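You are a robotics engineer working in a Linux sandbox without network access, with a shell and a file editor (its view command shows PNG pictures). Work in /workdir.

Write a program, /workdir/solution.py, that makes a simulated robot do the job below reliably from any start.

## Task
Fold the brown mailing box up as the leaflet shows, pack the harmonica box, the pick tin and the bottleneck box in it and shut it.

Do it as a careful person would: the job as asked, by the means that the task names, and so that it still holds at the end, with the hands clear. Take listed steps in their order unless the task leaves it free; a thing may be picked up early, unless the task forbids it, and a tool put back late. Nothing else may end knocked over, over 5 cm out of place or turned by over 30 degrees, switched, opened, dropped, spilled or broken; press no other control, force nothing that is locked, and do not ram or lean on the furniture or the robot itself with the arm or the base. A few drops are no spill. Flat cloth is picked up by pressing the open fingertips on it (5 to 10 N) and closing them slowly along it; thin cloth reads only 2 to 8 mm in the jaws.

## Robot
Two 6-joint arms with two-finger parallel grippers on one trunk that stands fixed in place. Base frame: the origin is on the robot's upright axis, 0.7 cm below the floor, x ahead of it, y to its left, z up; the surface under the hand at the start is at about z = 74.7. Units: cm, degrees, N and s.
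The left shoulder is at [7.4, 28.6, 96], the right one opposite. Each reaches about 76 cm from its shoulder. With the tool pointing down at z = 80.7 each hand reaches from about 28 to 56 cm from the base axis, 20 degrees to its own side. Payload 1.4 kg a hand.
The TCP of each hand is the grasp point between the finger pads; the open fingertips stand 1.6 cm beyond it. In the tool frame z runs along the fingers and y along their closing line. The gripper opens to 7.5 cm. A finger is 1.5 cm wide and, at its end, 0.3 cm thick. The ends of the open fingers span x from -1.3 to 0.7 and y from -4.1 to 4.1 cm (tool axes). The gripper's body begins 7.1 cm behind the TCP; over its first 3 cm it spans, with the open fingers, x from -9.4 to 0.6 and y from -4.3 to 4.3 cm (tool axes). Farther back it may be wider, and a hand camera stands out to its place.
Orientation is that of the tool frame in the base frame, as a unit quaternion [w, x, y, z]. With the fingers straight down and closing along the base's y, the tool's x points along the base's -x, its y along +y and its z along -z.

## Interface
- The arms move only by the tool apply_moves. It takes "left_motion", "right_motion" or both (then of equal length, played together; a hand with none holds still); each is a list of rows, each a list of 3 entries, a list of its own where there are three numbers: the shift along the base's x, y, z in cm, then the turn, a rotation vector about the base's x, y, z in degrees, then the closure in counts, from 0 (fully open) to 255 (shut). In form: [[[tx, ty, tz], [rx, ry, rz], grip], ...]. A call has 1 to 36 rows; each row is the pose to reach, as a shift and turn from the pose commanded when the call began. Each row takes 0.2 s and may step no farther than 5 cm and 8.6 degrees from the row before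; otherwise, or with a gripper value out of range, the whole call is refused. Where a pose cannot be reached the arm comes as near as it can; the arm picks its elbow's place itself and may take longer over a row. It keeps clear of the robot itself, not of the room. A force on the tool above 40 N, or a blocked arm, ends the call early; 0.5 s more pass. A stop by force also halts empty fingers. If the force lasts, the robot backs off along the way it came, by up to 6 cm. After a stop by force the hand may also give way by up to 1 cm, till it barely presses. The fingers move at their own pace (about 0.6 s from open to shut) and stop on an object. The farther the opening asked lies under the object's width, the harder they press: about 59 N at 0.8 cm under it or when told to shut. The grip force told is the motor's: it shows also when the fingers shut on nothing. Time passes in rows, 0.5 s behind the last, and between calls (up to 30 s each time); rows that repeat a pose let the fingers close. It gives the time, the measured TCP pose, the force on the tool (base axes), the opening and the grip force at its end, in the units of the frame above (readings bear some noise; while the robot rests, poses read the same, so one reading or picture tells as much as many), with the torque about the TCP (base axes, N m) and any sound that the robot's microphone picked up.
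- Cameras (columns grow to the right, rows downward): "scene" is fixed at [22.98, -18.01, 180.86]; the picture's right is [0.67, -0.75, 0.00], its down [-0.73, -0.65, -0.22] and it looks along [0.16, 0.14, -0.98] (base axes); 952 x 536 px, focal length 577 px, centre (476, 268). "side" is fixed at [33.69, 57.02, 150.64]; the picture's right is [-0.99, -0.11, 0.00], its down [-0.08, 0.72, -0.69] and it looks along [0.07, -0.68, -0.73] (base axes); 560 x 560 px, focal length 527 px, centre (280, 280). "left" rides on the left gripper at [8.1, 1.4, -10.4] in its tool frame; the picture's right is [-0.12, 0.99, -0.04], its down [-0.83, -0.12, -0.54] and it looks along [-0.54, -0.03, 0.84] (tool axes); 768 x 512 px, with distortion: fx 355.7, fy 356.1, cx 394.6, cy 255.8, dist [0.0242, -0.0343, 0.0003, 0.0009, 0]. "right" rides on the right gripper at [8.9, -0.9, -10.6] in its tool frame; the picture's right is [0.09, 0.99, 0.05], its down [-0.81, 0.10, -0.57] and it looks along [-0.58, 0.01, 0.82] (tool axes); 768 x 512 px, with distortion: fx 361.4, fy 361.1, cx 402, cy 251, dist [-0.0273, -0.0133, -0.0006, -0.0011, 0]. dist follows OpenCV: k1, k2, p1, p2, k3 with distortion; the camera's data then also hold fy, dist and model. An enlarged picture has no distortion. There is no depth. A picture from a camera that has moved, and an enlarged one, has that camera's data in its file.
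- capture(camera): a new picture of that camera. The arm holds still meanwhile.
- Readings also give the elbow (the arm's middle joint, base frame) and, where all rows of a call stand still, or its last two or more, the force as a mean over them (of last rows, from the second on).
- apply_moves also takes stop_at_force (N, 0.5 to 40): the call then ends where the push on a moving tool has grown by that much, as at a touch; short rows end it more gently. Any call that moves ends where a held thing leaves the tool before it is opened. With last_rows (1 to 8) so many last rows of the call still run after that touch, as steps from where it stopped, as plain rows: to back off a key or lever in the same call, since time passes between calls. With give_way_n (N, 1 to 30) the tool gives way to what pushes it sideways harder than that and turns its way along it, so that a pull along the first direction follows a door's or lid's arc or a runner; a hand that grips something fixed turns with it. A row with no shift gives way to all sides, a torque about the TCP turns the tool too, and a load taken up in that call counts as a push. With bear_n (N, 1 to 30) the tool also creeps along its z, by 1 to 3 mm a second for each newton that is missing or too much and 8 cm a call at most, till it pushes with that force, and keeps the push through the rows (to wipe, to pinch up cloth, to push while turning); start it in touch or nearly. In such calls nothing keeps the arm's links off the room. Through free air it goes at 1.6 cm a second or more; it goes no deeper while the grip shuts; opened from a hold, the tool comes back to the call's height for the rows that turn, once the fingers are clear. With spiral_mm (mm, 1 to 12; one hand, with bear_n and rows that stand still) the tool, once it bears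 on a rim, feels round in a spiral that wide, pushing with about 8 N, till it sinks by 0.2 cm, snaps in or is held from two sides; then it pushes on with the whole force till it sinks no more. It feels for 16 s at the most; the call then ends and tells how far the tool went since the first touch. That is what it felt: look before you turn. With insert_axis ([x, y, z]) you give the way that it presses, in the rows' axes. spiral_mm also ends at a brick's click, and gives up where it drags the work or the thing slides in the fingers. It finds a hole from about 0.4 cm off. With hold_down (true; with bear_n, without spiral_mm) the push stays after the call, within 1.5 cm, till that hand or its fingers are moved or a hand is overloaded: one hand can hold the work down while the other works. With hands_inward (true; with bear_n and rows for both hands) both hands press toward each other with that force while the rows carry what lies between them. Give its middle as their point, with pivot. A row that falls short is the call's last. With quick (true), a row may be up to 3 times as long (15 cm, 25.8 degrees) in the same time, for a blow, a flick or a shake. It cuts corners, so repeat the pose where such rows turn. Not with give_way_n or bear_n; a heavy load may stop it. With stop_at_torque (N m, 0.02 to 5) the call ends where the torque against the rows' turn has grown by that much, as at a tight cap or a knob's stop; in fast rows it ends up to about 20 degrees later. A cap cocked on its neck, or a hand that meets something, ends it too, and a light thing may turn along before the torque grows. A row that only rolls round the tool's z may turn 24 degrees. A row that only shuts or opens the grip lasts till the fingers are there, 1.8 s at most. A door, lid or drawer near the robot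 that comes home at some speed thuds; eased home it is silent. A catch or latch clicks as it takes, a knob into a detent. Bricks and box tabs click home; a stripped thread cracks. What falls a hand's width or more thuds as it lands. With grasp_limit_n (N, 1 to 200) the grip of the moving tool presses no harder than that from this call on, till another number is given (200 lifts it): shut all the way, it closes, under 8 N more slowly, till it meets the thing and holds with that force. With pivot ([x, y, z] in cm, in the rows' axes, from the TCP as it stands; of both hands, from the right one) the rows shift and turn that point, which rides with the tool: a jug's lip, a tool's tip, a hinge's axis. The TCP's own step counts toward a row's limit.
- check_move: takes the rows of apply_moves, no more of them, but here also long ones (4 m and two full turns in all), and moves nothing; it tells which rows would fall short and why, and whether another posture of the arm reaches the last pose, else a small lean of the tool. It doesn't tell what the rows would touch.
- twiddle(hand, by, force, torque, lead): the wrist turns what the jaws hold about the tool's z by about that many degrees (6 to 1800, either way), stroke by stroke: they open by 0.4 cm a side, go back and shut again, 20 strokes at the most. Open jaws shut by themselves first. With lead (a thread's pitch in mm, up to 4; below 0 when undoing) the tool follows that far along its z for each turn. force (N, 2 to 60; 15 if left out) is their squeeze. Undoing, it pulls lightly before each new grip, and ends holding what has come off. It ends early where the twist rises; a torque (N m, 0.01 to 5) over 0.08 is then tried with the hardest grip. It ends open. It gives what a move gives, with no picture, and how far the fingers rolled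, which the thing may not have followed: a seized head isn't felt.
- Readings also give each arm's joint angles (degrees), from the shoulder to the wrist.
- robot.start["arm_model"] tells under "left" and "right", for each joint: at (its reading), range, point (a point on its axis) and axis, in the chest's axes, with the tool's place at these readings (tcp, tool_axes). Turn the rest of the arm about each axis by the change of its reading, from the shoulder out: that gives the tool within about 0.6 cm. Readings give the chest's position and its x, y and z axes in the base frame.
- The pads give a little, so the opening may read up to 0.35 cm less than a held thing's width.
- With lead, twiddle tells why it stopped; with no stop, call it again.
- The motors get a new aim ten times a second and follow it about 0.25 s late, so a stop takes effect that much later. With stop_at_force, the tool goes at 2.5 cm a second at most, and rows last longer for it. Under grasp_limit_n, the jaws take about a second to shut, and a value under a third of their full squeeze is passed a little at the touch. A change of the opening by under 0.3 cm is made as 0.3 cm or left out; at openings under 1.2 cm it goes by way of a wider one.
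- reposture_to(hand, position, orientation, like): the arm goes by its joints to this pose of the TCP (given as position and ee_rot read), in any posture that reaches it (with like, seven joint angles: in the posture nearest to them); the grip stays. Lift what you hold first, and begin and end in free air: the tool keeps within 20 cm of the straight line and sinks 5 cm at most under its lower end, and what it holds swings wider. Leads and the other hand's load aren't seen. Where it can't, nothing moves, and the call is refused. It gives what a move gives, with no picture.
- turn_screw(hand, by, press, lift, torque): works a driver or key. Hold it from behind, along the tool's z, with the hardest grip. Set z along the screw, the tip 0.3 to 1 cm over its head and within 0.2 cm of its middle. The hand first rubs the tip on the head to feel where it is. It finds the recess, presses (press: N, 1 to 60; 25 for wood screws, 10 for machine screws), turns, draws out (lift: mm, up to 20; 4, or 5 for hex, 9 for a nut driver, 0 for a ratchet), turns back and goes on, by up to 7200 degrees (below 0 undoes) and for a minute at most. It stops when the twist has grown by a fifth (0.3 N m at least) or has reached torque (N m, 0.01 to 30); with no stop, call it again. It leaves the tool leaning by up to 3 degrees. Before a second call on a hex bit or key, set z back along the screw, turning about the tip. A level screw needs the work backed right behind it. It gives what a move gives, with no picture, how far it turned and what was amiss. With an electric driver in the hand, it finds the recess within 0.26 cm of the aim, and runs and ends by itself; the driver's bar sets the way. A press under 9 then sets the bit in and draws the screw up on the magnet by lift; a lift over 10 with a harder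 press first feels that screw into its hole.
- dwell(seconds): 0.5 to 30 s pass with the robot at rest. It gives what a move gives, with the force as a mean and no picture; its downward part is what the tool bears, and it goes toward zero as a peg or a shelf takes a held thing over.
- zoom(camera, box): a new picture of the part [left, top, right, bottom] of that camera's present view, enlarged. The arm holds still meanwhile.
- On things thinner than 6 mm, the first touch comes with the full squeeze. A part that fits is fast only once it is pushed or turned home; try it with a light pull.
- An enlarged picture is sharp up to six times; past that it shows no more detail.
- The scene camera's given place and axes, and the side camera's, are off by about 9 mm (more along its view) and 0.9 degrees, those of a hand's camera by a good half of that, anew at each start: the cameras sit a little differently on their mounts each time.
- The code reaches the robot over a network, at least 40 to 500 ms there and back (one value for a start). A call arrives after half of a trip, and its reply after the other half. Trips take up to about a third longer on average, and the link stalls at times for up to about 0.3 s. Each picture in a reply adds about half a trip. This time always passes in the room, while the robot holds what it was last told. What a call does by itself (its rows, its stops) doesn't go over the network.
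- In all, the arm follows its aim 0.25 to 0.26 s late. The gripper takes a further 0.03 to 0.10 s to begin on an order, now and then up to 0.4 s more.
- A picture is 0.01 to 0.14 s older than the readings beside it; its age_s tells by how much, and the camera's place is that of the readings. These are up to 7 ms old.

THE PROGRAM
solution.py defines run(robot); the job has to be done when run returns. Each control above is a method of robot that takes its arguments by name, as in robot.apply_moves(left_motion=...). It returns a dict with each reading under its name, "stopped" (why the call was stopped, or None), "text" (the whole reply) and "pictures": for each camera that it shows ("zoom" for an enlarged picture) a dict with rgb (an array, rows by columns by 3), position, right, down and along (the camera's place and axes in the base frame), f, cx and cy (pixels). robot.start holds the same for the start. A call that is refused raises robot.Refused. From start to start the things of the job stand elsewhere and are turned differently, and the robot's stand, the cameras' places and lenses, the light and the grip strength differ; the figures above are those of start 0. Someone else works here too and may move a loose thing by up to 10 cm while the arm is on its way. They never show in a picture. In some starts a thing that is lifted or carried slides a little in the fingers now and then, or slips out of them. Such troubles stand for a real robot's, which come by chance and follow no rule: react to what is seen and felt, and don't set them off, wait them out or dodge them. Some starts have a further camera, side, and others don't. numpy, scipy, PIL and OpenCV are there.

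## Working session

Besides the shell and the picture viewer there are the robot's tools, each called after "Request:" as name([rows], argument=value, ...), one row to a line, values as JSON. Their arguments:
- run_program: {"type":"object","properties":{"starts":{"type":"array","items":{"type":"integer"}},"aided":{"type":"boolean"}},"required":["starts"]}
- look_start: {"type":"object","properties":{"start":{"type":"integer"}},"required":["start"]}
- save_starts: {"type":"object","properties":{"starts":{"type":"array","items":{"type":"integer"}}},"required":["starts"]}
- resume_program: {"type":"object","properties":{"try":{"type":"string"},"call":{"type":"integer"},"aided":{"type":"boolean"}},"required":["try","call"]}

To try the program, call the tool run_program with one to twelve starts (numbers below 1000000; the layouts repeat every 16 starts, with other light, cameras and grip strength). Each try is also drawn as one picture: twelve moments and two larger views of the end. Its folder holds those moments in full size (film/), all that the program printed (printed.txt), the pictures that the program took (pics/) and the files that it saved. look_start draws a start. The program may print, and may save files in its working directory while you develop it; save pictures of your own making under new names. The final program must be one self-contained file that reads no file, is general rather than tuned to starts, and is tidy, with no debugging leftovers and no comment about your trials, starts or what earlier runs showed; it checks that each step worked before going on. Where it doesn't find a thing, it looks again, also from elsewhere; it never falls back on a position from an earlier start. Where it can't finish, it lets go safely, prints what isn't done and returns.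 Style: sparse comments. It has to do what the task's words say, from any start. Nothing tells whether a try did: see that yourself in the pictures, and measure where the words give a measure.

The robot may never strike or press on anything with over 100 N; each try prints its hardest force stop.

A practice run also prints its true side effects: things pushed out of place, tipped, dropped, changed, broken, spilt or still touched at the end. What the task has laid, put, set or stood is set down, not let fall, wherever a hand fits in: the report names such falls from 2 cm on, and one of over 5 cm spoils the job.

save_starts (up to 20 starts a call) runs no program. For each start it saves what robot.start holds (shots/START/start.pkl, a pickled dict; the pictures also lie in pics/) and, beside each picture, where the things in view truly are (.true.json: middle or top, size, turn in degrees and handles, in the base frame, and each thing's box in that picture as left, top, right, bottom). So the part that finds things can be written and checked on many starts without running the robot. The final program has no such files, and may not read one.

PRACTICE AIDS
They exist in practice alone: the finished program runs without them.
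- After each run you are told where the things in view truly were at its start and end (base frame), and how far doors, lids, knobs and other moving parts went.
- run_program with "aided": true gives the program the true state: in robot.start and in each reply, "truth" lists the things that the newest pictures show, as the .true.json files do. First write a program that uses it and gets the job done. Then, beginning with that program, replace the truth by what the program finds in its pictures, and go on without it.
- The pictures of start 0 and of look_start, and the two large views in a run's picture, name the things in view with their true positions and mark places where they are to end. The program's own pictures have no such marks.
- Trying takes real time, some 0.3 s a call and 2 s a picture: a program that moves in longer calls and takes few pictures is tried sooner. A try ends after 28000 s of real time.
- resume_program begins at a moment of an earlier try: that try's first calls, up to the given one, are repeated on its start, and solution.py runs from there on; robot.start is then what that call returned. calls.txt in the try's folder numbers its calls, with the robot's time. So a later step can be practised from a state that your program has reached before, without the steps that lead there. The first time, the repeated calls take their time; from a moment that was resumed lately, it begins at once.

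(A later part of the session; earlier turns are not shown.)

```bash
cd /workdir && wc -l src/*.py && cat src/base.py src/model.py
```

```text
   186 src/arm.py
   121 src/base.py
    96 src/belief.py
   128 src/devlib.py
   139 src/devrig.py
   249 src/find.py
   446 src/job.py
   167 src/model.py
   295 src/pack.py
   242 src/plan.py
   165 src/rig.py
   121 src/view.py
  2355 total
"""Folds a card mailing box from its flat blank, packs three things into it and shuts it."""
import collections
import contextlib
import copy
import itertools
import re

import cv2
import numpy as np
from numpy.linalg import inv, norm
from scipy.fft import fft2, ifft2
from scipy.spatial.distance import cdist
from scipy.spatial.transform import Rotation

EX, EY, EZ = np.eye(3)


class Trouble(Exception):
    """A step that can't be finished."""


class Mishap(Trouble):
    """A stroke that was cut short and may be tried again."""


def V(*values):
    return np.array(values, float)


def unit(v):
    return np.asarray(v, float) / np.linalg.norm(v, axis=-1, keepdims=True)


def dot(a, b):
    return (a * b).sum(-1)


def sind(a):
    return np.sin(np.radians(a))


def cosd(a):
    return np.cos(np.radians(a))


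def heading(a):
    return V(cosd(a), sind(a))


def atand(y, x):
    return np.degrees(np.arctan2(y, x))


def wrap(a, period=360):
    return (a + period / 2) % period - period / 2


def from_rotvec(v):
    return Rotation.from_rotvec(np.radians(v)).as_matrix()


def rotvec(R):
    return np.degrees(Rotation.from_matrix(R).as_rotvec())


def rot(axis, degrees):
    return cv2.Rodrigues(unit(axis) * np.radians(degrees))[0]


def frame(z, x):
    z = unit(z)
    x = unit(np.asarray(x, float) - z * np.dot(x, z))
    return np.column_stack([x, np.cross(z, x), z])


def pose(p=(0, 0, 0), R=np.eye(3)):
    T = np.zeros(np.shape(R)[:-2] + (4, 4))
    T[..., :3, :3], T[..., :3, 3], T[..., 3, 3] = R, p, 1
    return T


def split(T):
    return T[..., :3, 3], T[..., :3, :3]


def moved(T, points):
    return points @ np.swapaxes(T[..., :3, :3], -1, -2) + T[..., None, :3, 3]


def shifted(x=0.0, y=0.0, z=0.0):
    return pose((x, y, z))


def turned(axis, degrees):
    return pose(R=rot(axis, degrees))


def lying(x, y, z, yaw):
    return pose((x, y, z), rot(EZ, yaw))


def steps(first, last, step):
    return np.linspace(first, last, int(abs(last - first) / step + 1.99))


DOWN = frame(-EZ, -EX)


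class Prism:
    """All that lies over the convex hull of some points, up to a height."""

    def __init__(self, points, top=0.0, within=0.001):
        hull = cv2.approxPolyDP(cv2.convexHull(np.float32(points)[:, :2].copy()), within, True)[:, 0].astype(float)
        self.normals = unit((np.roll(hull, -1, 0) - hull)[:, ::-1] * [1, -1])
        self.offsets, self.top = dot(self.normals, hull), top

    def beside(self, P):
        return np.max([P[..., 0] * a + P[..., 1] * b - c for (a, b), c in zip(self.normals, self.offsets)], 0)

    def distance(self, P):
        return np.hypot(np.maximum(self.beside(P), 0), np.maximum(P[..., 2] - self.top, 0))


# ---------------------------------------------------------------- the blank
# Blank frame: origin under the middle of the floor, x across, y toward the lid, z up.

HALF_CARD = 0.15
STATE, PLACE = ['x', 'y', 'z', 'yaw', 'tip'], ['x', 'y', 'yaw']


class Panel:
    def __init__(self, name, parent, hinge, outward, outline):
        self.name, self.parent = name, parent
        self.hinge = V(*hinge, HALF_CARD)
        self.axis = np.cross(V(*outward, 0), EZ)
        poly = np.array(outline, float)
        self.outline = poly if cv2.contourArea(np.float32(poly), True) > 0 else poly[::-1]
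        out, along = (poly - hinge) @ outward, (poly - hinge) @ self.axis[:2]
        self.reach = out.max()
        self.crease = pose(self.hinge + self.axis * along[out > self.reach - 0.01].mean(), frame(-EZ, -self.axis))
        self.beside = Prism(poly).beside

    def bent(self, angle):
        turn = rot(self.axis, angle)
        return pose(self.hinge - turn @ self.hinge, turn)


def mirrored(half):
    return half + [(-x, y) for x, y in half[::-1]]


def make_panels():
    panels = [
        Panel('floor', None, (0, 0), (1, 0), mirrored([(8.65, -9.15), (8.65, 9.15)])),
        Panel('front', 'floor', (0, -9.15), (0, -1), mirrored([(8.79, -9.15), (8.79, -14.27), (8.39, -14.27)])),
        Panel('top', 'front', (0, -14.27), (0, -1), mirrored([(8.39, -14.27), (8.39, -14.92)])),
        Panel('inner', 'top', (0, -14.92), (0, -1),
              mirrored([(8.39, -14.92), (8.1, -19.8), (6.52, -19.8), (6.32, -20.1), (3.2, -20.1), (3.0, -19.8)])),
        Panel('back', 'floor', (0, 9.15), (0, 1), mirrored([(8.67, 9.15), (8.67, 14.27), (8.25, 14.27)])),
        Panel('lid', 'back', (0, 14.27), (0, 1), mirrored([(8.25, 14.27), (8.25, 31.56)])),
        Panel('flap', 'lid', (0, 31.56), (0, 1), mirrored([(7.72, 31.56), (6.5, 35.83)]))]
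    for s, tag in ((1, '+'), (-1, '-')):
        def on_side(points):
            return [(s * x, y) for x, y in points]
        panels += [
            Panel('side' + tag, 'floor', (s * 8.65, 0), (s, 0),
                  on_side([(8.65, -8.85), (13.76, -8.85), (13.76, 8.85), (8.65, 8.85)])),
            Panel('front ear' + tag, 'side' + tag, (0, -8.85), (0, -1),
                  on_side([(8.98, -8.85), (13.6, -8.85), (13.6, -12.8), (12.6, -14.77), (8.98, -14.77)])),
            Panel('back ear' + tag, 'side' + tag, (0, 8.85), (0, 1),
                  on_side([(8.98, 8.85), (13.6, 8.85), (13.6, 12.65), (12.6, 14.65), (8.98, 14.65)])),
            Panel('wing' + tag, 'lid', (s * 8.25, 0), (s, 0),
                  on_side([(8.25, 14.89), (9.05, 15.05), (9.9, 15.63), (10.78, 16.62), (11.68, 17.95),
                           (12.5, 19.57), (12.5, 29.2), (8.25, 30.94)]))]
    return {p.name: p for p in panels}


PANELS = make_panels()
NAMES = list(PANELS)
KEYS = STATE + NAMES[1:]


def lineage(name):
    return [] if name == 'floor' else [name] + lineage(PANELS[name].parent)


def make_edge_samples(spacing=0.6):
    """Points on the panels' borders: panel, place, outward direction, and the crease they lie on (0: a cut edge)."""
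    rows = []
    slots = [np.array([(a, -8.71), (a, -8.22), (a + 3.66, -8.22), (a + 3.66, -8.71)]) for a in (-6.6, 2.94)]
    for i, panel in enumerate(PANELS.values()):
        joined = [p for p in PANELS.values() if p.parent and panel.name in (p.name, p.parent)]
        for poly in [panel.outline] + (slots if i == 0 else []):
            for a, b in zip(poly, np.roll(poly, -1, 0)):
                length = np.linalg.norm(b - a)
                if length < 0.6:
                    continue
                t = (b - a) / length
                crease = [NAMES.index(p.name) for p in joined
                          if max(abs(np.cross(p.axis, V(*e, 0) - p.hinge)[2]) for e in (a, b)) < 0.02]
                n = max(1, round(length / spacing))
                rows += [(i, *(a + (b - a) * (k + 0.5) / n), t[1], -t[0], max(crease + [0])) for k in range(n)]
    rows = np.array(rows)
    flat = np.zeros((len(rows), 1))
    return (rows[:, 0].astype(int), np.hstack([rows[:, 1:3], flat + HALF_CARD]),
            np.hstack([rows[:, 3:5], flat]), rows[:, 5].astype(int))


EDGE_PANEL, EDGE_POINT, EDGE_OUT, EDGE_CREASE = make_edge_samples()
MOVED_BY = np.array([[h in lineage(n) for h in NAMES[1:]] for n in NAMES])


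class Box(dict):
    """The blank's place on the table, how far it is tipped over its back crease, and the angle of each crease."""

    def __init__(self, *args, **values):
        super().__init__({k: 0.0 for k in KEYS})
        self.update(*args, **values)

    def but(self, changes):
        return Box({**self, **changes})

    def toward(self, other, share):
        return self.but({key: self[key] + share * (other[key] - self[key]) for key in PLACE})

    @property
    def T(self):
        return pose((self['x'], self['y'], self['z']), rot(EZ, self['yaw']))

    def at(self, x, y, z):
        return (self.T @ V(x, y, z, 1))[:3]

    def frames(self, T=None):
        """Where each panel's part of the flat blank has gone."""
        out = {'floor': (self.T if T is None else T) @ PANELS['back'].bent(-self['tip'])}
        for name in NAMES[1:]:
            out[name] = out[PANELS[name].parent] @ PANELS[name].bent(self[name])
        return out

    def crease(self, name):
        """In the blank's frame: x along the crease, y outward and z downward as seen from the panel it hangs on."""
        return self.frames(np.eye(4))[PANELS[name].parent] @ PANELS[name].crease

    def outline(self):
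        """Points on the panels' borders, in the blank's frame."""
        return moved(np.array(list(self.frames(np.eye(4)).values()))[EDGE_PANEL], EDGE_POINT[:, None])[EDGE_CREASE == 0, 0][::3]

    def edges(self, eye, flat_creases=False):
        """The border samples that show from `eye`: index, place, direction, outward direction, face normal."""
        frames = self.frames()
        ts, Rs = split(np.array(list(frames.values()))[EDGE_PANEL])
        P = np.einsum('nij,nj->ni', Rs, EDGE_POINT) + ts
        out = np.einsum('nij,nj->ni', Rs, EDGE_OUT)
        facing = np.sign(((eye - P) * Rs[:, :, 2]).sum(1))
        face = Rs[:, :, 2] * facing[:, None]
        bend = np.array([0.0] + [self[n] for n in NAMES[1:]])[EDGE_CREASE] * facing
        P = P + HALF_CARD * (face - out * np.tan(np.radians(np.clip(bend, 0, 130)) / 2)[:, None])
        shows = (EDGE_CREASE == 0) | (np.abs(bend) > 35) | (EDGE_CREASE == EDGE_PANEL) & flat_creases
        for i, name in enumerate(NAMES):
            t, R = split(frames[name])
            a, b = (P - t) @ R - V(0, 0, HALF_CARD), (eye - t) @ R - V(0, 0, HALF_CARD)
            for level in (HALF_CARD - 0.02, 0.02 - HALF_CARD):
                u = (level - a[:, 2]) / (b[2] - a[:, 2] + 1e-9)
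                hit = a[:, :2] + u[:, None] * (b - a)[:, :2]
                inside = PANELS[name].beside(hit) < 0.05
                shows &= ~(inside & (u * np.linalg.norm(b - a, axis=1) > 0.1) & (u < 1) & (EDGE_PANEL != i))
        k = np.flatnonzero(shows)
        return k, P[k], np.cross(Rs[k, :, 2], out[k]), out[k], face[k]

    def jacobian(self, k, P):
        J = np.zeros((len(P), 3, len(KEYS)))
        J[:, :, :3] = np.eye(3)
        J[:, :, 3] = np.radians(np.cross(EZ, P - self.at(0, 0, 0)))
        J[:, :, 4] = np.radians(np.cross(-self.T[:3, 0], P - self.at(*PANELS['back'].hinge)))
        frames = self.frames()
        for j, name in enumerate(NAMES[1:]):
            t, R = split(frames[name])
            m = MOVED_BY[EDGE_PANEL[k], j]
            J[m, :, len(STATE) + j] = np.radians(np.cross(R @ PANELS[name].axis, P[m] - t - R @ PANELS[name].hinge))
        return J

    def distances(self, P, T=None):
        """About how far points are from each panel."""
        out = {}
        for name, F in self.frames(T).items():
            p = (P - F[:3, 3]) @ F[:3, :3]
            out[name] = np.hypot(np.maximum(PANELS[name].beside(p), 0), p[..., 2] - HALF_CARD) - HALF_CARD
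        return out
```

```bash
cd /workdir && cat src/rig.py src/plan.py
```

```text
# ---------------------------------------------------------------- the robot

def find_fingertip(view, tip, R, y):
    """The picture point of the fingertip's corner that is expected at `y` along the closing line, or None."""
    centre = view.project(tip + R @ V(0.55, y, 0))
    up = unit(centre - view.project(tip + R @ V(0.6, y + 0.05 * np.sign(y), -1)))
    right, k, step = V(-up[1], up[0]), view.f[0] / np.linalg.norm(tip - view.p), 0.02
    a, b = np.arange(-1.8, 1.8, step), np.arange(1.8, -3, -step)
    red = view.sample(view.rgb, centre + k * (a[None, :, None] * right + b[:, None, None] * up)).max(2)
    dark = cv2.threshold(red, 0, 1, cv2.THRESH_BINARY_INV + cv2.THRESH_OTSU)[1]
    dark = cv2.morphologyEx(dark, cv2.MORPH_OPEN, np.ones((11, 7), np.uint8))
    count, labels, stats, _ = cv2.connectedComponentsWithStats(dark)
    if count < 2:
        return None
    i = 1 + np.argmax(stats[1:, cv2.CC_STAT_AREA])
    finger, top = labels == i, stats[i, cv2.CC_STAT_TOP]
    if not 3 < top < len(b) - 55 or finger[top + 10].sum() * step > 0.75 or finger[top + 50].sum() * step > 1.6:
        return None
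    return centre + k * ((a[0] + np.flatnonzero(finger[top + 4]).mean() * step) * right + (b[top] + step / 2) * up)


class Rig:
    clicks = 0

    def __init__(self, robot):
        self.robot = robot
        self.left, self.right = self.arms = [Arm(name, robot.start) for name in ('left', 'right')]
        self.fixed = {name: View(pic) for name, pic in robot.start['pictures'].items() if name in ('scene', 'side')}
        self.belief = Belief()
        for arm in self.arms:
            arm.error = self.belief.x[self.belief.part[arm.name + ' arm']]

    @property
    def box(self):
        return self.belief.box

    def other(self, arm):
        return self.right if arm is self.left else self.left

    def call(self, control, **arguments):
        reply = getattr(self.robot, control)(**arguments)
        self.clicks += len(re.findall('heard:.*click', reply['text']))
        if 'left_position' in reply:
            for arm in self.arms:
                arm.read(reply)
        return reply

    def move(self, arm, path, step=3.0, turn=7.0, rest=0, resumes=4, **options):
        """Takes a hand through waypoints (pose, opening, push); what is left out or None stays."""
        now, rows = (arm.aim, arm.wanted_opening, arm.push), []
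        for waypoint in path:
            goal = [old if new is None else new for new, old in itertools.zip_longest(waypoint, now)]
            shift = between(now[0], goal[0])
            asked = between(*(Posture(arm.side, T).pushing(push) for T, _, push in (now, goal)))
            count = int(max(norm(shift[3:]) / step, norm(shift[:3]) / turn, norm(asked[3:]) / 4.4, norm(asked[:3]) / 8,
                            norm((goal[2] - now[2])[:3]) / 4, 0.1) + 0.99)
            rows += [(nudged(now[0], shift * u), goal[1], now[2] + (goal[2] - now[2]) * u) for u in np.arange(1, count + 1) / count]
            now = goal
        rows += rows[-1:] * rest
        return all(self.play(arm, rows[i:i + 36], options, resumes) for i in range(0, len(rows), 36))

    def play(self, arm, rows, options, resumes):
        wanted = [arm.as_read(T, push) for T, _, push in rows]
        poses = [Posture(arm.side, T).pushing(row[2]) for T, row in zip(wanted, rows)]
        motion = [[((T - arm.sent) @ V(*-TIP, 1))[:3].tolist(), rotvec((T @ inv(arm.sent))[:3, :3]).tolist(),
                   int(np.clip(round(255 * (1 - row[1] / FULL_OPENING)), 0, 255))] for T, row in zip(poses, rows)]
        reply = self.call('apply_moves', **{arm.name + '_motion': motion}, **options)
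        short = re.search(r'row (\d+):.*?short by ([\d.]+) cm and ([\d.]+)', reply['text'])
        before, last = arm.sent, int(short.group(1)) - 1 if short else -1
        arm.wanted, (_, arm.wanted_opening, arm.push), arm.sent = wanted[last], rows[last], poses[last]
        if reply['stopped']:
            other = self.other(arm)
            held, push = other.aim, other.push
            for each in self.arms:
                each.wanted, each.sent, each.push, each.astray = each.reading, each.reading, NO_PUSH, True
            if not (resumes and re.search(r'left the tool|\(%s hand\)' % other.name, reply['text'])):
                return False
            row = re.search(r'stopped in row (\d+)', reply['text'])
            return ((not push.any() or self.go(other, held, None, push))
                    and self.move(arm, rows[int(row.group(1)) - 1 if row else -1:], resumes=resumes - 1, **options))
        if short:
            back = between(poses[last], ([before] + poses)[last])
            back *= min(1, (float(short.group(2)) + float(short.group(3)) / 5) / (norm(back[3:]) + norm(back[:3]) / 5 + 0.01))
            arm.wanted, arm.sent, arm.astray = nudged(arm.wanted, back), nudged(arm.sent, back), True
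        return norm(rows[last][0] - rows[-1][0]) < 0.5

    def go(self, arm, T=None, opening=None, push=None, **options):
        return self.move(arm, [(T, opening, push)], **options)

    def hold(self, seconds=8):
        self.call('dwell', seconds=seconds)

    def regain(self, arm):
        """After a stop the commanded pose is only roughly known; in free air this sets it anew."""
        if arm.astray:
            p, R = split(arm.sent @ pose(-TIP))
            try:
                self.call('reposture_to', hand=arm.name, position=p.tolist(), orientation=np.roll(Rotation.from_matrix(R).as_quat(), 1).tolist())
                arm.astray = False
            except self.robot.Refused:
                pass

    def home_in(self, arm, T, within=0.15, tries=2):
        """Makes up for the joints' friction till the hand is where it should be."""
        for _ in range(tries):
            miss = T[:3, 3] - arm.tip
            if norm(miss) > within:
                self.go(arm, pose(miss * min(1, 1.5 / norm(miss))) @ arm.aim)

    def view(self, camera, centre=None, size=None):
        """A new picture, enlarged to `size` cm around `centre` if that is given, placed by the present estimate."""
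        arm = {'left': self.left, 'right': self.right}.get(camera)
        if centre is None:
            view = View(self.call('capture', camera=camera)['pictures'][camera])
        else:
            whole = self.view(camera) if arm else self.fixed[camera]
            if not arm:
                whole.place(self.belief.x[self.belief.part[camera]].copy())
            half = min(whole.f[0] * size / 2 / np.linalg.norm(centre - whole.p), whole.h / 2 - 1)
            middle = np.clip(whole.project(centre), half, V(whole.w, whole.h) - half)
            part = [int(v) for v in (*(middle - half), *(middle + half))]
            view = View(self.call('zoom', camera=camera, box=part)['pictures']['zoom'])
        return self.placed(view, camera)

    def placed(self, view, camera):
        arm = {'left': self.left, 'right': self.right}.get(camera)
        part = self.belief.part
        view.terms = np.zeros((6, len(self.belief.x)))
        if arm:
            posture = Posture(arm.side, arm.reading)
            J = posture.joint_effects() * JOINT_SCATTER
            view.pivot, view.scatter = posture.tip, J @ J.T + np.diag(np.repeat([0.1, 0.04], 3) ** 2)
            view.terms[:, part[camera + ' arm']] = posture.error_terms(arm.push)
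            view.terms[:, part[camera]] = np.kron(np.eye(2), posture.R)
        else:
            view.terms[:, part[camera]] = np.eye(6)
            view.scatter = np.diag(np.repeat([0.015, 0.03], 3) ** 2)
        view.place(view.terms @ self.belief.x)
        for each in self.arms:
            T = each.pose
            for piece in hand_pieces(each.opening, each.camera)[:6 if each is arm else None]:
                view.hide(moved(T, piece), 0.25 if each is arm else 0.6)
            for a, b, radius in Posture(each.side, T).links() if each is not arm else []:
                view.hide(np.linspace(a, b, 6), radius + 0.5)
        return view

    def sight_fingers(self, arm):
        """Learns from the fingertips in a hand's picture how its camera sits on the hand."""
        view = self.view(arm.name, arm.tip, 10)
        view.place(np.zeros(6))
        ys = [0.0] if arm.opening < 0.3 else [s * (arm.opening / 2 + 0.12) for s in (1, -1)]
        tip, R = split(arm.reading)
        found = [find_fingertip(view, tip, R, y) for y in ys]
        if any(uv is None for uv in found):
            return False
        corners = moved(arm.reading, np.array([(0.55, y, 0) for y in ys]))
        expected = view.project(corners)
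        A = np.zeros((expected.size, len(self.belief.x)))
        for j, nudge in enumerate(np.kron(np.eye(2), R).T):
            view.place(0.05 * nudge)
            A[:, self.belief.part[arm.name].start + j] = (view.project(corners) - expected).ravel() / 0.05
        self.belief.measure(A, (np.array(found) - expected).ravel(), 0.003 * view.f[0])
        return True


# ---------------------------------------------------------------- planning

TIP_BALLS, FINGER_BALLS = 12, 52
HOLD = force(-12 * EZ)
FAIR = 0.25
Option = collections.namedtuple('Option', 'score cost stroke arm grip hold')
Stage = collections.namedtuple('Stage', 'T opening angles floor press', defaults=({}, np.eye(4), 0))


def lean(degrees):
    return turned(-EX, degrees)


def spot(out, up, inward=0.0):
    """A hand's frame beside a crease, with the jaws across it and leaning `inward`."""
    return shifted(0, out, -up) @ lean(inward)


def on_flap(angle, radius):
    """The frame of a hand that holds a flap by its faces, `radius` from the crease."""
    return lean(angle - 90) @ shifted(z=-radius)


def grips(places, tilts, cost):
    """Ways to set the hand in a frame: along its x, tilted about the closing line, either way round."""
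    ways = list(itertools.product(places, tilts, (0, 180)))
    return (np.array([shifted(x) @ turned(EY, tilt) @ turned(EZ, flip) for x, tilt, flip in ways]),
            np.array([cost(x, tilt) for x, tilt, _ in ways]))


def pokes():
    """Ways to point shut fingers at a spot from above."""
    tilts = [(0, 0)] + list(itertools.product((20, 38), range(0, 360, 45)))
    Rs = np.array([rot(EZ, way) @ rot(EX, tilt) @ rot(EZ, roll) @ DOWN for tilt, way in tilts for roll in range(0, 360, 45)])
    return pose(R=Rs)


def gap(balls, others):
    (P, r), (Q, s) = balls, others
    Q, s = Q.reshape(-1, 3), np.broadcast_to(s, Q.shape[:-1]).ravel()
    return ((cdist(P.reshape(-1, 3), Q) - s).min(1).reshape(P.shape[:-1]) - r).min(-1)


def hand_at(arm, T, opening):
    balls = hand_balls(opening, arm.camera)
    return moved(T, balls[:, :3]), balls[:, 3]


def nearest(distances, held):
    """The least of these distances; the fingers may touch what is `held`."""
    for name in distances.keys() & held:
        distances[name][..., :FINGER_BALLS] = np.inf
    return np.min(list(distances.values()), 0)


def room(balls, box, floor=None, held=()):
    """How far balls are from the table and the box. In the blank's frame, if the floor's pose in it is given."""
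    P, r = balls
    distances = box.distances(P, floor)
    distances['table'] = P[..., 2] - (box['z'] if floor is None else 0)
    return (nearest(distances, held) - r)[..., TIP_BALLS if held else 0:].min(-1)


class Stroke:
    """A hand's work on the box: its stages in the frame `base`, the grips to choose from and the panels it touches."""

    def __init__(self, base, stages, ways, held, back_off=4.0, helper=None):
        self.base, self.stages, (self.grips, self.costs) = base, stages, ways
        self.held, self.back_off, self.helper = held, back_off, helper
        first = base @ stages[0].T @ self.grips @ shifted(z=-back_off)
        self.poses = np.stack([first] + [stage.floor @ base @ stage.T @ self.grips for stage in stages], 1)
        self.rooms = self.only = None

    def room(self, arm, box):
        if self.rooms is None:
            self.rooms = np.min([room(hand_at(arm, self.poses[:, i], stage.opening), box.but(stage.angles), stage.floor, self.held)
                                 for i, stage in enumerate(self.stages[:1] + self.stages)], 0)
        return 0.5 + self.rooms


class Planner(Rig):
    """Scores are in cm of clearance, or the like of it; 1 is ample and 0 is none."""

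    def clear_of_things(self, balls, held=(), floor=None):
        """How far balls are from the things on the table; the box's contents go with it if its floor is given a pose."""
        P, r = balls
        inside = P if floor is None else moved(self.box.T @ inv(floor), P)
        distances = {name: prism.distance(inside if name in self.contents else P) for name, prism in self.things.items()}
        return (nearest({**distances, 'far': 0 * P[..., 0] + 30}, held) - r).min(-1)

    def scores(self, arm, stroke, box):
        poses = box.T @ stroke.poses
        scores = np.minimum(arm.ease(poses).min(1), 1)
        if scores.max() <= 0:
            return scores
        limits = [scores, stroke.room(arm, box)]
        for i, stage in enumerate(stroke.stages, 1):
            hand = hand_at(arm, poses[:, i], stage.opening)
            limits += [self.clear_of_things(hand, stroke.held, box.T @ stage.floor) / 1.5]
            if stage.press:
                limits += [arm.ease(Posture(arm.side, poses[:, i]).pushing(force(-stage.press * EZ))),
                           -self.table.beside(hand[0][:, :TIP_BALLS]).max(1) / 2]
        if self.other(arm).holding:
            limits += [(gap(self.bulk(arm, poses), self.bulk(self.other(arm), self.other(arm).holding.on(box))).min(1) - 1) / 4]
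        return np.min(limits, 0)

    def bulk(self, arm, T=None):
        return arm.bulk(Posture(arm.side, arm.pose if T is None else T))

    def way_cost(self, arm, T):
        return np.abs(Posture(arm.side, T).q - Posture(arm.side, arm.pose).q).max(-1) / 1000

    def options(self, stroke, box):
        """The best grips for a stroke; where it needs a helper, each with the best hold of the other hand."""
        for arm in [arm for arm in self.arms if not arm.holding and stroke.only in (None, arm)]:
            scores = self.scores(arm, stroke, box)
            costs = stroke.costs + self.way_cost(arm, box.T @ stroke.poses[:, 0])
            best = [i for i in np.argsort(costs - scores) if scores[i] > 0]
            if best and not stroke.helper:
                yield Option(scores[best[0]], costs[best[0]], stroke, arm, stroke.grips[best[0]], None)
            elif best:
                holds, poses, hold_scores, hold_costs = self.holds(self.other(arm), stroke, box)
                helper, radii = self.bulk(self.other(arm), box.T @ poses)
                for i in best[::len(best) // 20 + 1]:
                    worker = self.bulk(arm, box.T @ stroke.poses[i])[0].reshape(poses.shape[1], -1, len(radii), 3)
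                    apart = np.min([gap((helper[:, k], radii), (balls, radii)) for k, balls in enumerate(worker)], 0)
                    both = np.minimum(np.minimum(hold_scores, scores[i]), (apart - 1) / 4)
                    j = np.argmax(both - hold_costs - (both <= 0))
                    yield Option(both[j], hold_costs[j] + costs[i], stroke, arm, stroke.grips[i], holds[j])

    def choose(self, strokes, box):
        options = [option for stroke in strokes for option in self.options(stroke, box) if option.score > 0]
        return max(options, key=lambda o: o.score - o.cost - (o.score < FAIR), default=Option(0, 0, None, None, None, None))

    def holds(self, arm, stroke, box):
        """The ways in which `arm` can steady the box: grips, poses, scores and costs. By default shut fingers press on it."""
        if isinstance(stroke.helper, Stroke):
            ways = stroke.helper
            return ways.grips, ways.poses, self.scores(arm, ways, box), ways.costs + self.way_cost(arm, box.T @ ways.poses[:, 0])
        states = [box.but(stage.angles) for stage in stroke.stages[::-2]]
        points = block((-5.5, 0, 5.5), (-5.5, 0, 6.5), [0.3])
        for name, ys in (('lid', (17, 24)), ('front', [-12])):
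            if name in stroke.helper and all(abs(state[n]) < 4 for state in states for n in lineage(name)):
                points += block((-4.5, 4.5), ys, [0.3])
        poses = np.concatenate(np.array([pose(p) for p in points])[:, None] @ pokes())
        scores = np.minimum(arm.ease(Posture(arm.side, box.T @ poses).pushing(HOLD)), arm.ease(box.T @ poses @ shifted(z=-4)))
        keep = np.argsort(-scores)[:max((scores > 0).sum(), 1)]
        poses, scores = poses[keep], np.minimum(scores[keep], 1)
        for state in states:
            scores = np.minimum(scores, room(hand_at(arm, poses, 0), state, np.eye(4), ['floor']) * 1.5)
        stays = np.abs(box.T @ poses - arm.aim).max((1, 2)) < 1
        stays &= self.way_cost(arm, box.T @ poses) < 0.008
        return poses, poses[:, None], scores, self.way_cost(arm, box.T @ poses) + 0.5 * (1 + poses[:, 2, 2]) + 0.2 * ~stays

    def places(self):
        """The poses that the box can be slid to, those first where both hands reach all round it."""
        box = self.box
        here = V(box['x'], box['y'], box['yaw'])
        goals = np.array(block(range(26, 51, 2), range(-21, 43, 3), here[2] + np.arange(-60, 61, 10)))
        ways = here + (goals - here) * V(0, 0.25, 0.5, 0.75, 1)[:, None, None]
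        T = pose(ways * [1, 1, 0] + box['z'] * EZ, from_rotvec(ways.reshape(-1, 3) * EZ).reshape(5, -1, 3, 3))
        outline = moved(T, box.outline())
        clear = self.clear_of_things((outline, 0), floor=T)
        free = (clear[1:] > np.minimum(clear[0] - 0.1, 1)).all(0) & (clear[-1] > 1) & (np.abs(outline[-1, ..., 0] - 39) < 24).all(1)
        free &= (self.table.beside(moved(T[-1], np.array(block((-4, 4), (-13, 14), [0]) + [(0, 29, 0)]))) < 0).all(1)
        for arm in [arm for arm in self.arms if arm.holding]:
            free &= (arm.ease(T[1:] @ arm.holding.held) > 0.1).all(0) & (arm.ease(T[-1] @ arm.holding.held @ shifted(z=-5)) > 0)
            free &= arm.ease(T[-1] @ inv(box.T) @ arm.holding.on(box)) > FAIR
        off = np.column_stack([goals[:, 0] - 40, goals[:, 1] + 5 * cosd(goals[:, 2]), wrap(goals[:, 2], 180) / 4])
        order = np.argsort(norm(off, axis=1) + 0.4 * norm((goals - here) / [1, 1, 3], axis=1))
        return [box.but(dict(zip(PLACE, goals[i]))) for i in order if free[i]]

    def place_for(self, strokes, score):
        """Where the box should lie for one of these strokes, or None if no place beats this score."""
        best = None
        for rank, box in enumerate(self.places()):
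            there = self.choose(strokes, box).score
            if there > score + 0.05:
                best, score = box, there
            if best and score > max(0.75 - rank / 400, 0.35):
                break
        return best

    def route(self, arm, goal, opening, load=None):
        """Poses on a clear way to `goal`, or None. `load` is what the hand holds, as balls in its frame."""
        def blend(at):
            return np.maximum(1 - np.abs(at[:, None] - np.arange(4)), 0)
        ends, box, rng = np.array([arm.aim, goal]), self.box, np.random.default_rng(0)
        q = Posture(arm.side, ends).q
        shares = np.r_[np.linspace(0, 1, 8, False), np.linspace(1, 2, 26, False), np.linspace(2, 3, 9)]
        seeds = Posture(arm.side, np.array([[shifted(z=max(box['z'] + height - T[2, 3], 0)) @ T for T in ends]
                                            for height in (0, 7, 12, 18, 26, 34)])).q
        for scatter, count, slack in ((0, 1, 0.1), (10, 6, 0.3), (25, 12, 0.4), (10, 8, 0.5), (20, 12, 0.7), (6, 8, 1.0)):
            vias = np.concatenate([seeds + (k > 0) * scatter * rng.normal(size=seeds.shape) * V(1, 0.5, 0.5, 1, 1, 2) for k in range(count)])
            knots = np.array([[q[0], *pair, q[1]] for pair in np.clip(vias, [-140, -60, 48, -77, -75, -108], [140, 100, 160, 77, 75, 108])])
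            T = hand_pose(arm.side, blend(shares) @ knots)
            hand, bulk = hand_at(arm, T, max(opening, arm.opening)), self.bulk(arm, T)
            parts = [hand, (bulk[0][..., 4:, :], bulk[1][4:])] + ([(moved(T, load[0]), load[1])] if load else [])
            clear = np.min([np.minimum(room(part, box), self.clear_of_things(part)) for part in parts]
                           + [6 * arm.ease(T), gap(bulk, self.bulk(self.other(arm))) - 1.5], 0)
            turn = np.degrees(norm(np.diff(T[..., :3, :3], axis=1), axis=(2, 3)) / 1.414)
            rows = np.cumsum(np.maximum(norm(np.diff(T[..., :3, 3], axis=1), axis=2) / 3.8, turn / 7.2), 1)
            rows = np.pad(rows, ((0, 0), (1, 0)))
            needed = np.minimum(np.minimum(clear[:, :1] + 0.5 * rows, clear[:, -1:] + 0.5 * (rows[:, -1:] - rows)) - 0.4, 2.0)
            short = np.maximum(needed - clear, 0).max(1)
            ranks = np.argsort(rows[:, -1] + 40 * short)
            i, seeds = ranks[0], knots[ranks[:6], 1:3] if scatter else seeds
            if short[i] < slack:
                return [*hand_pose(arm.side, blend(np.interp(steps(0, rows[i, -1], 1), rows[i], shares)[1:-1]) @ knots[i]), goal]
        return None

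    def travel(self, arm, goal, opening=None, load=None):
        opening = arm.wanted_opening if opening is None else opening
        self.let_up(arm)
        way = self.route(arm, goal, opening, load)
        if way is None or gap(self.bulk(arm, goal), self.bulk(self.other(arm))) < 2:
            self.park(self.other(arm))
            way = self.route(arm, goal, opening, load)
        if way is None or not self.move(arm, [(T, opening) for T in way], step=4.4, turn=8):
            raise Mishap('the %s hand found no clear way' % arm.name)
        self.regain(arm)

    def park(self, arm):
        if arm.holding:
            return
        self.let_up(arm)
        goal = pose((17, 54 * arm.side, 99), rot(EZ, 50 * arm.side) @ DOWN)
        if norm(goal - arm.aim) > 1:
            self.move(arm, [(T,) for T in self.route(arm, goal, arm.opening) or [arm.aim]], step=4.4, turn=8)

    def let_up(self, arm):
        """Takes a hand off the blank that it has been steadying."""
        if arm.push.any():
            self.move(arm, [(None, None, NO_PUSH), (arm.aim @ shifted(z=-4),)])

    def steady(self, arm, hold):
        T = self.box.T @ hold
        if not (arm.push.any() and self.way_cost(arm, T) < 0.008 and norm(T - arm.aim) < 2):
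            self.travel(arm, T @ shifted(z=-4), 0)
            self.move(arm, [(T @ shifted(z=-1),), (T,), (None, None, HOLD)], step=1.5)
```

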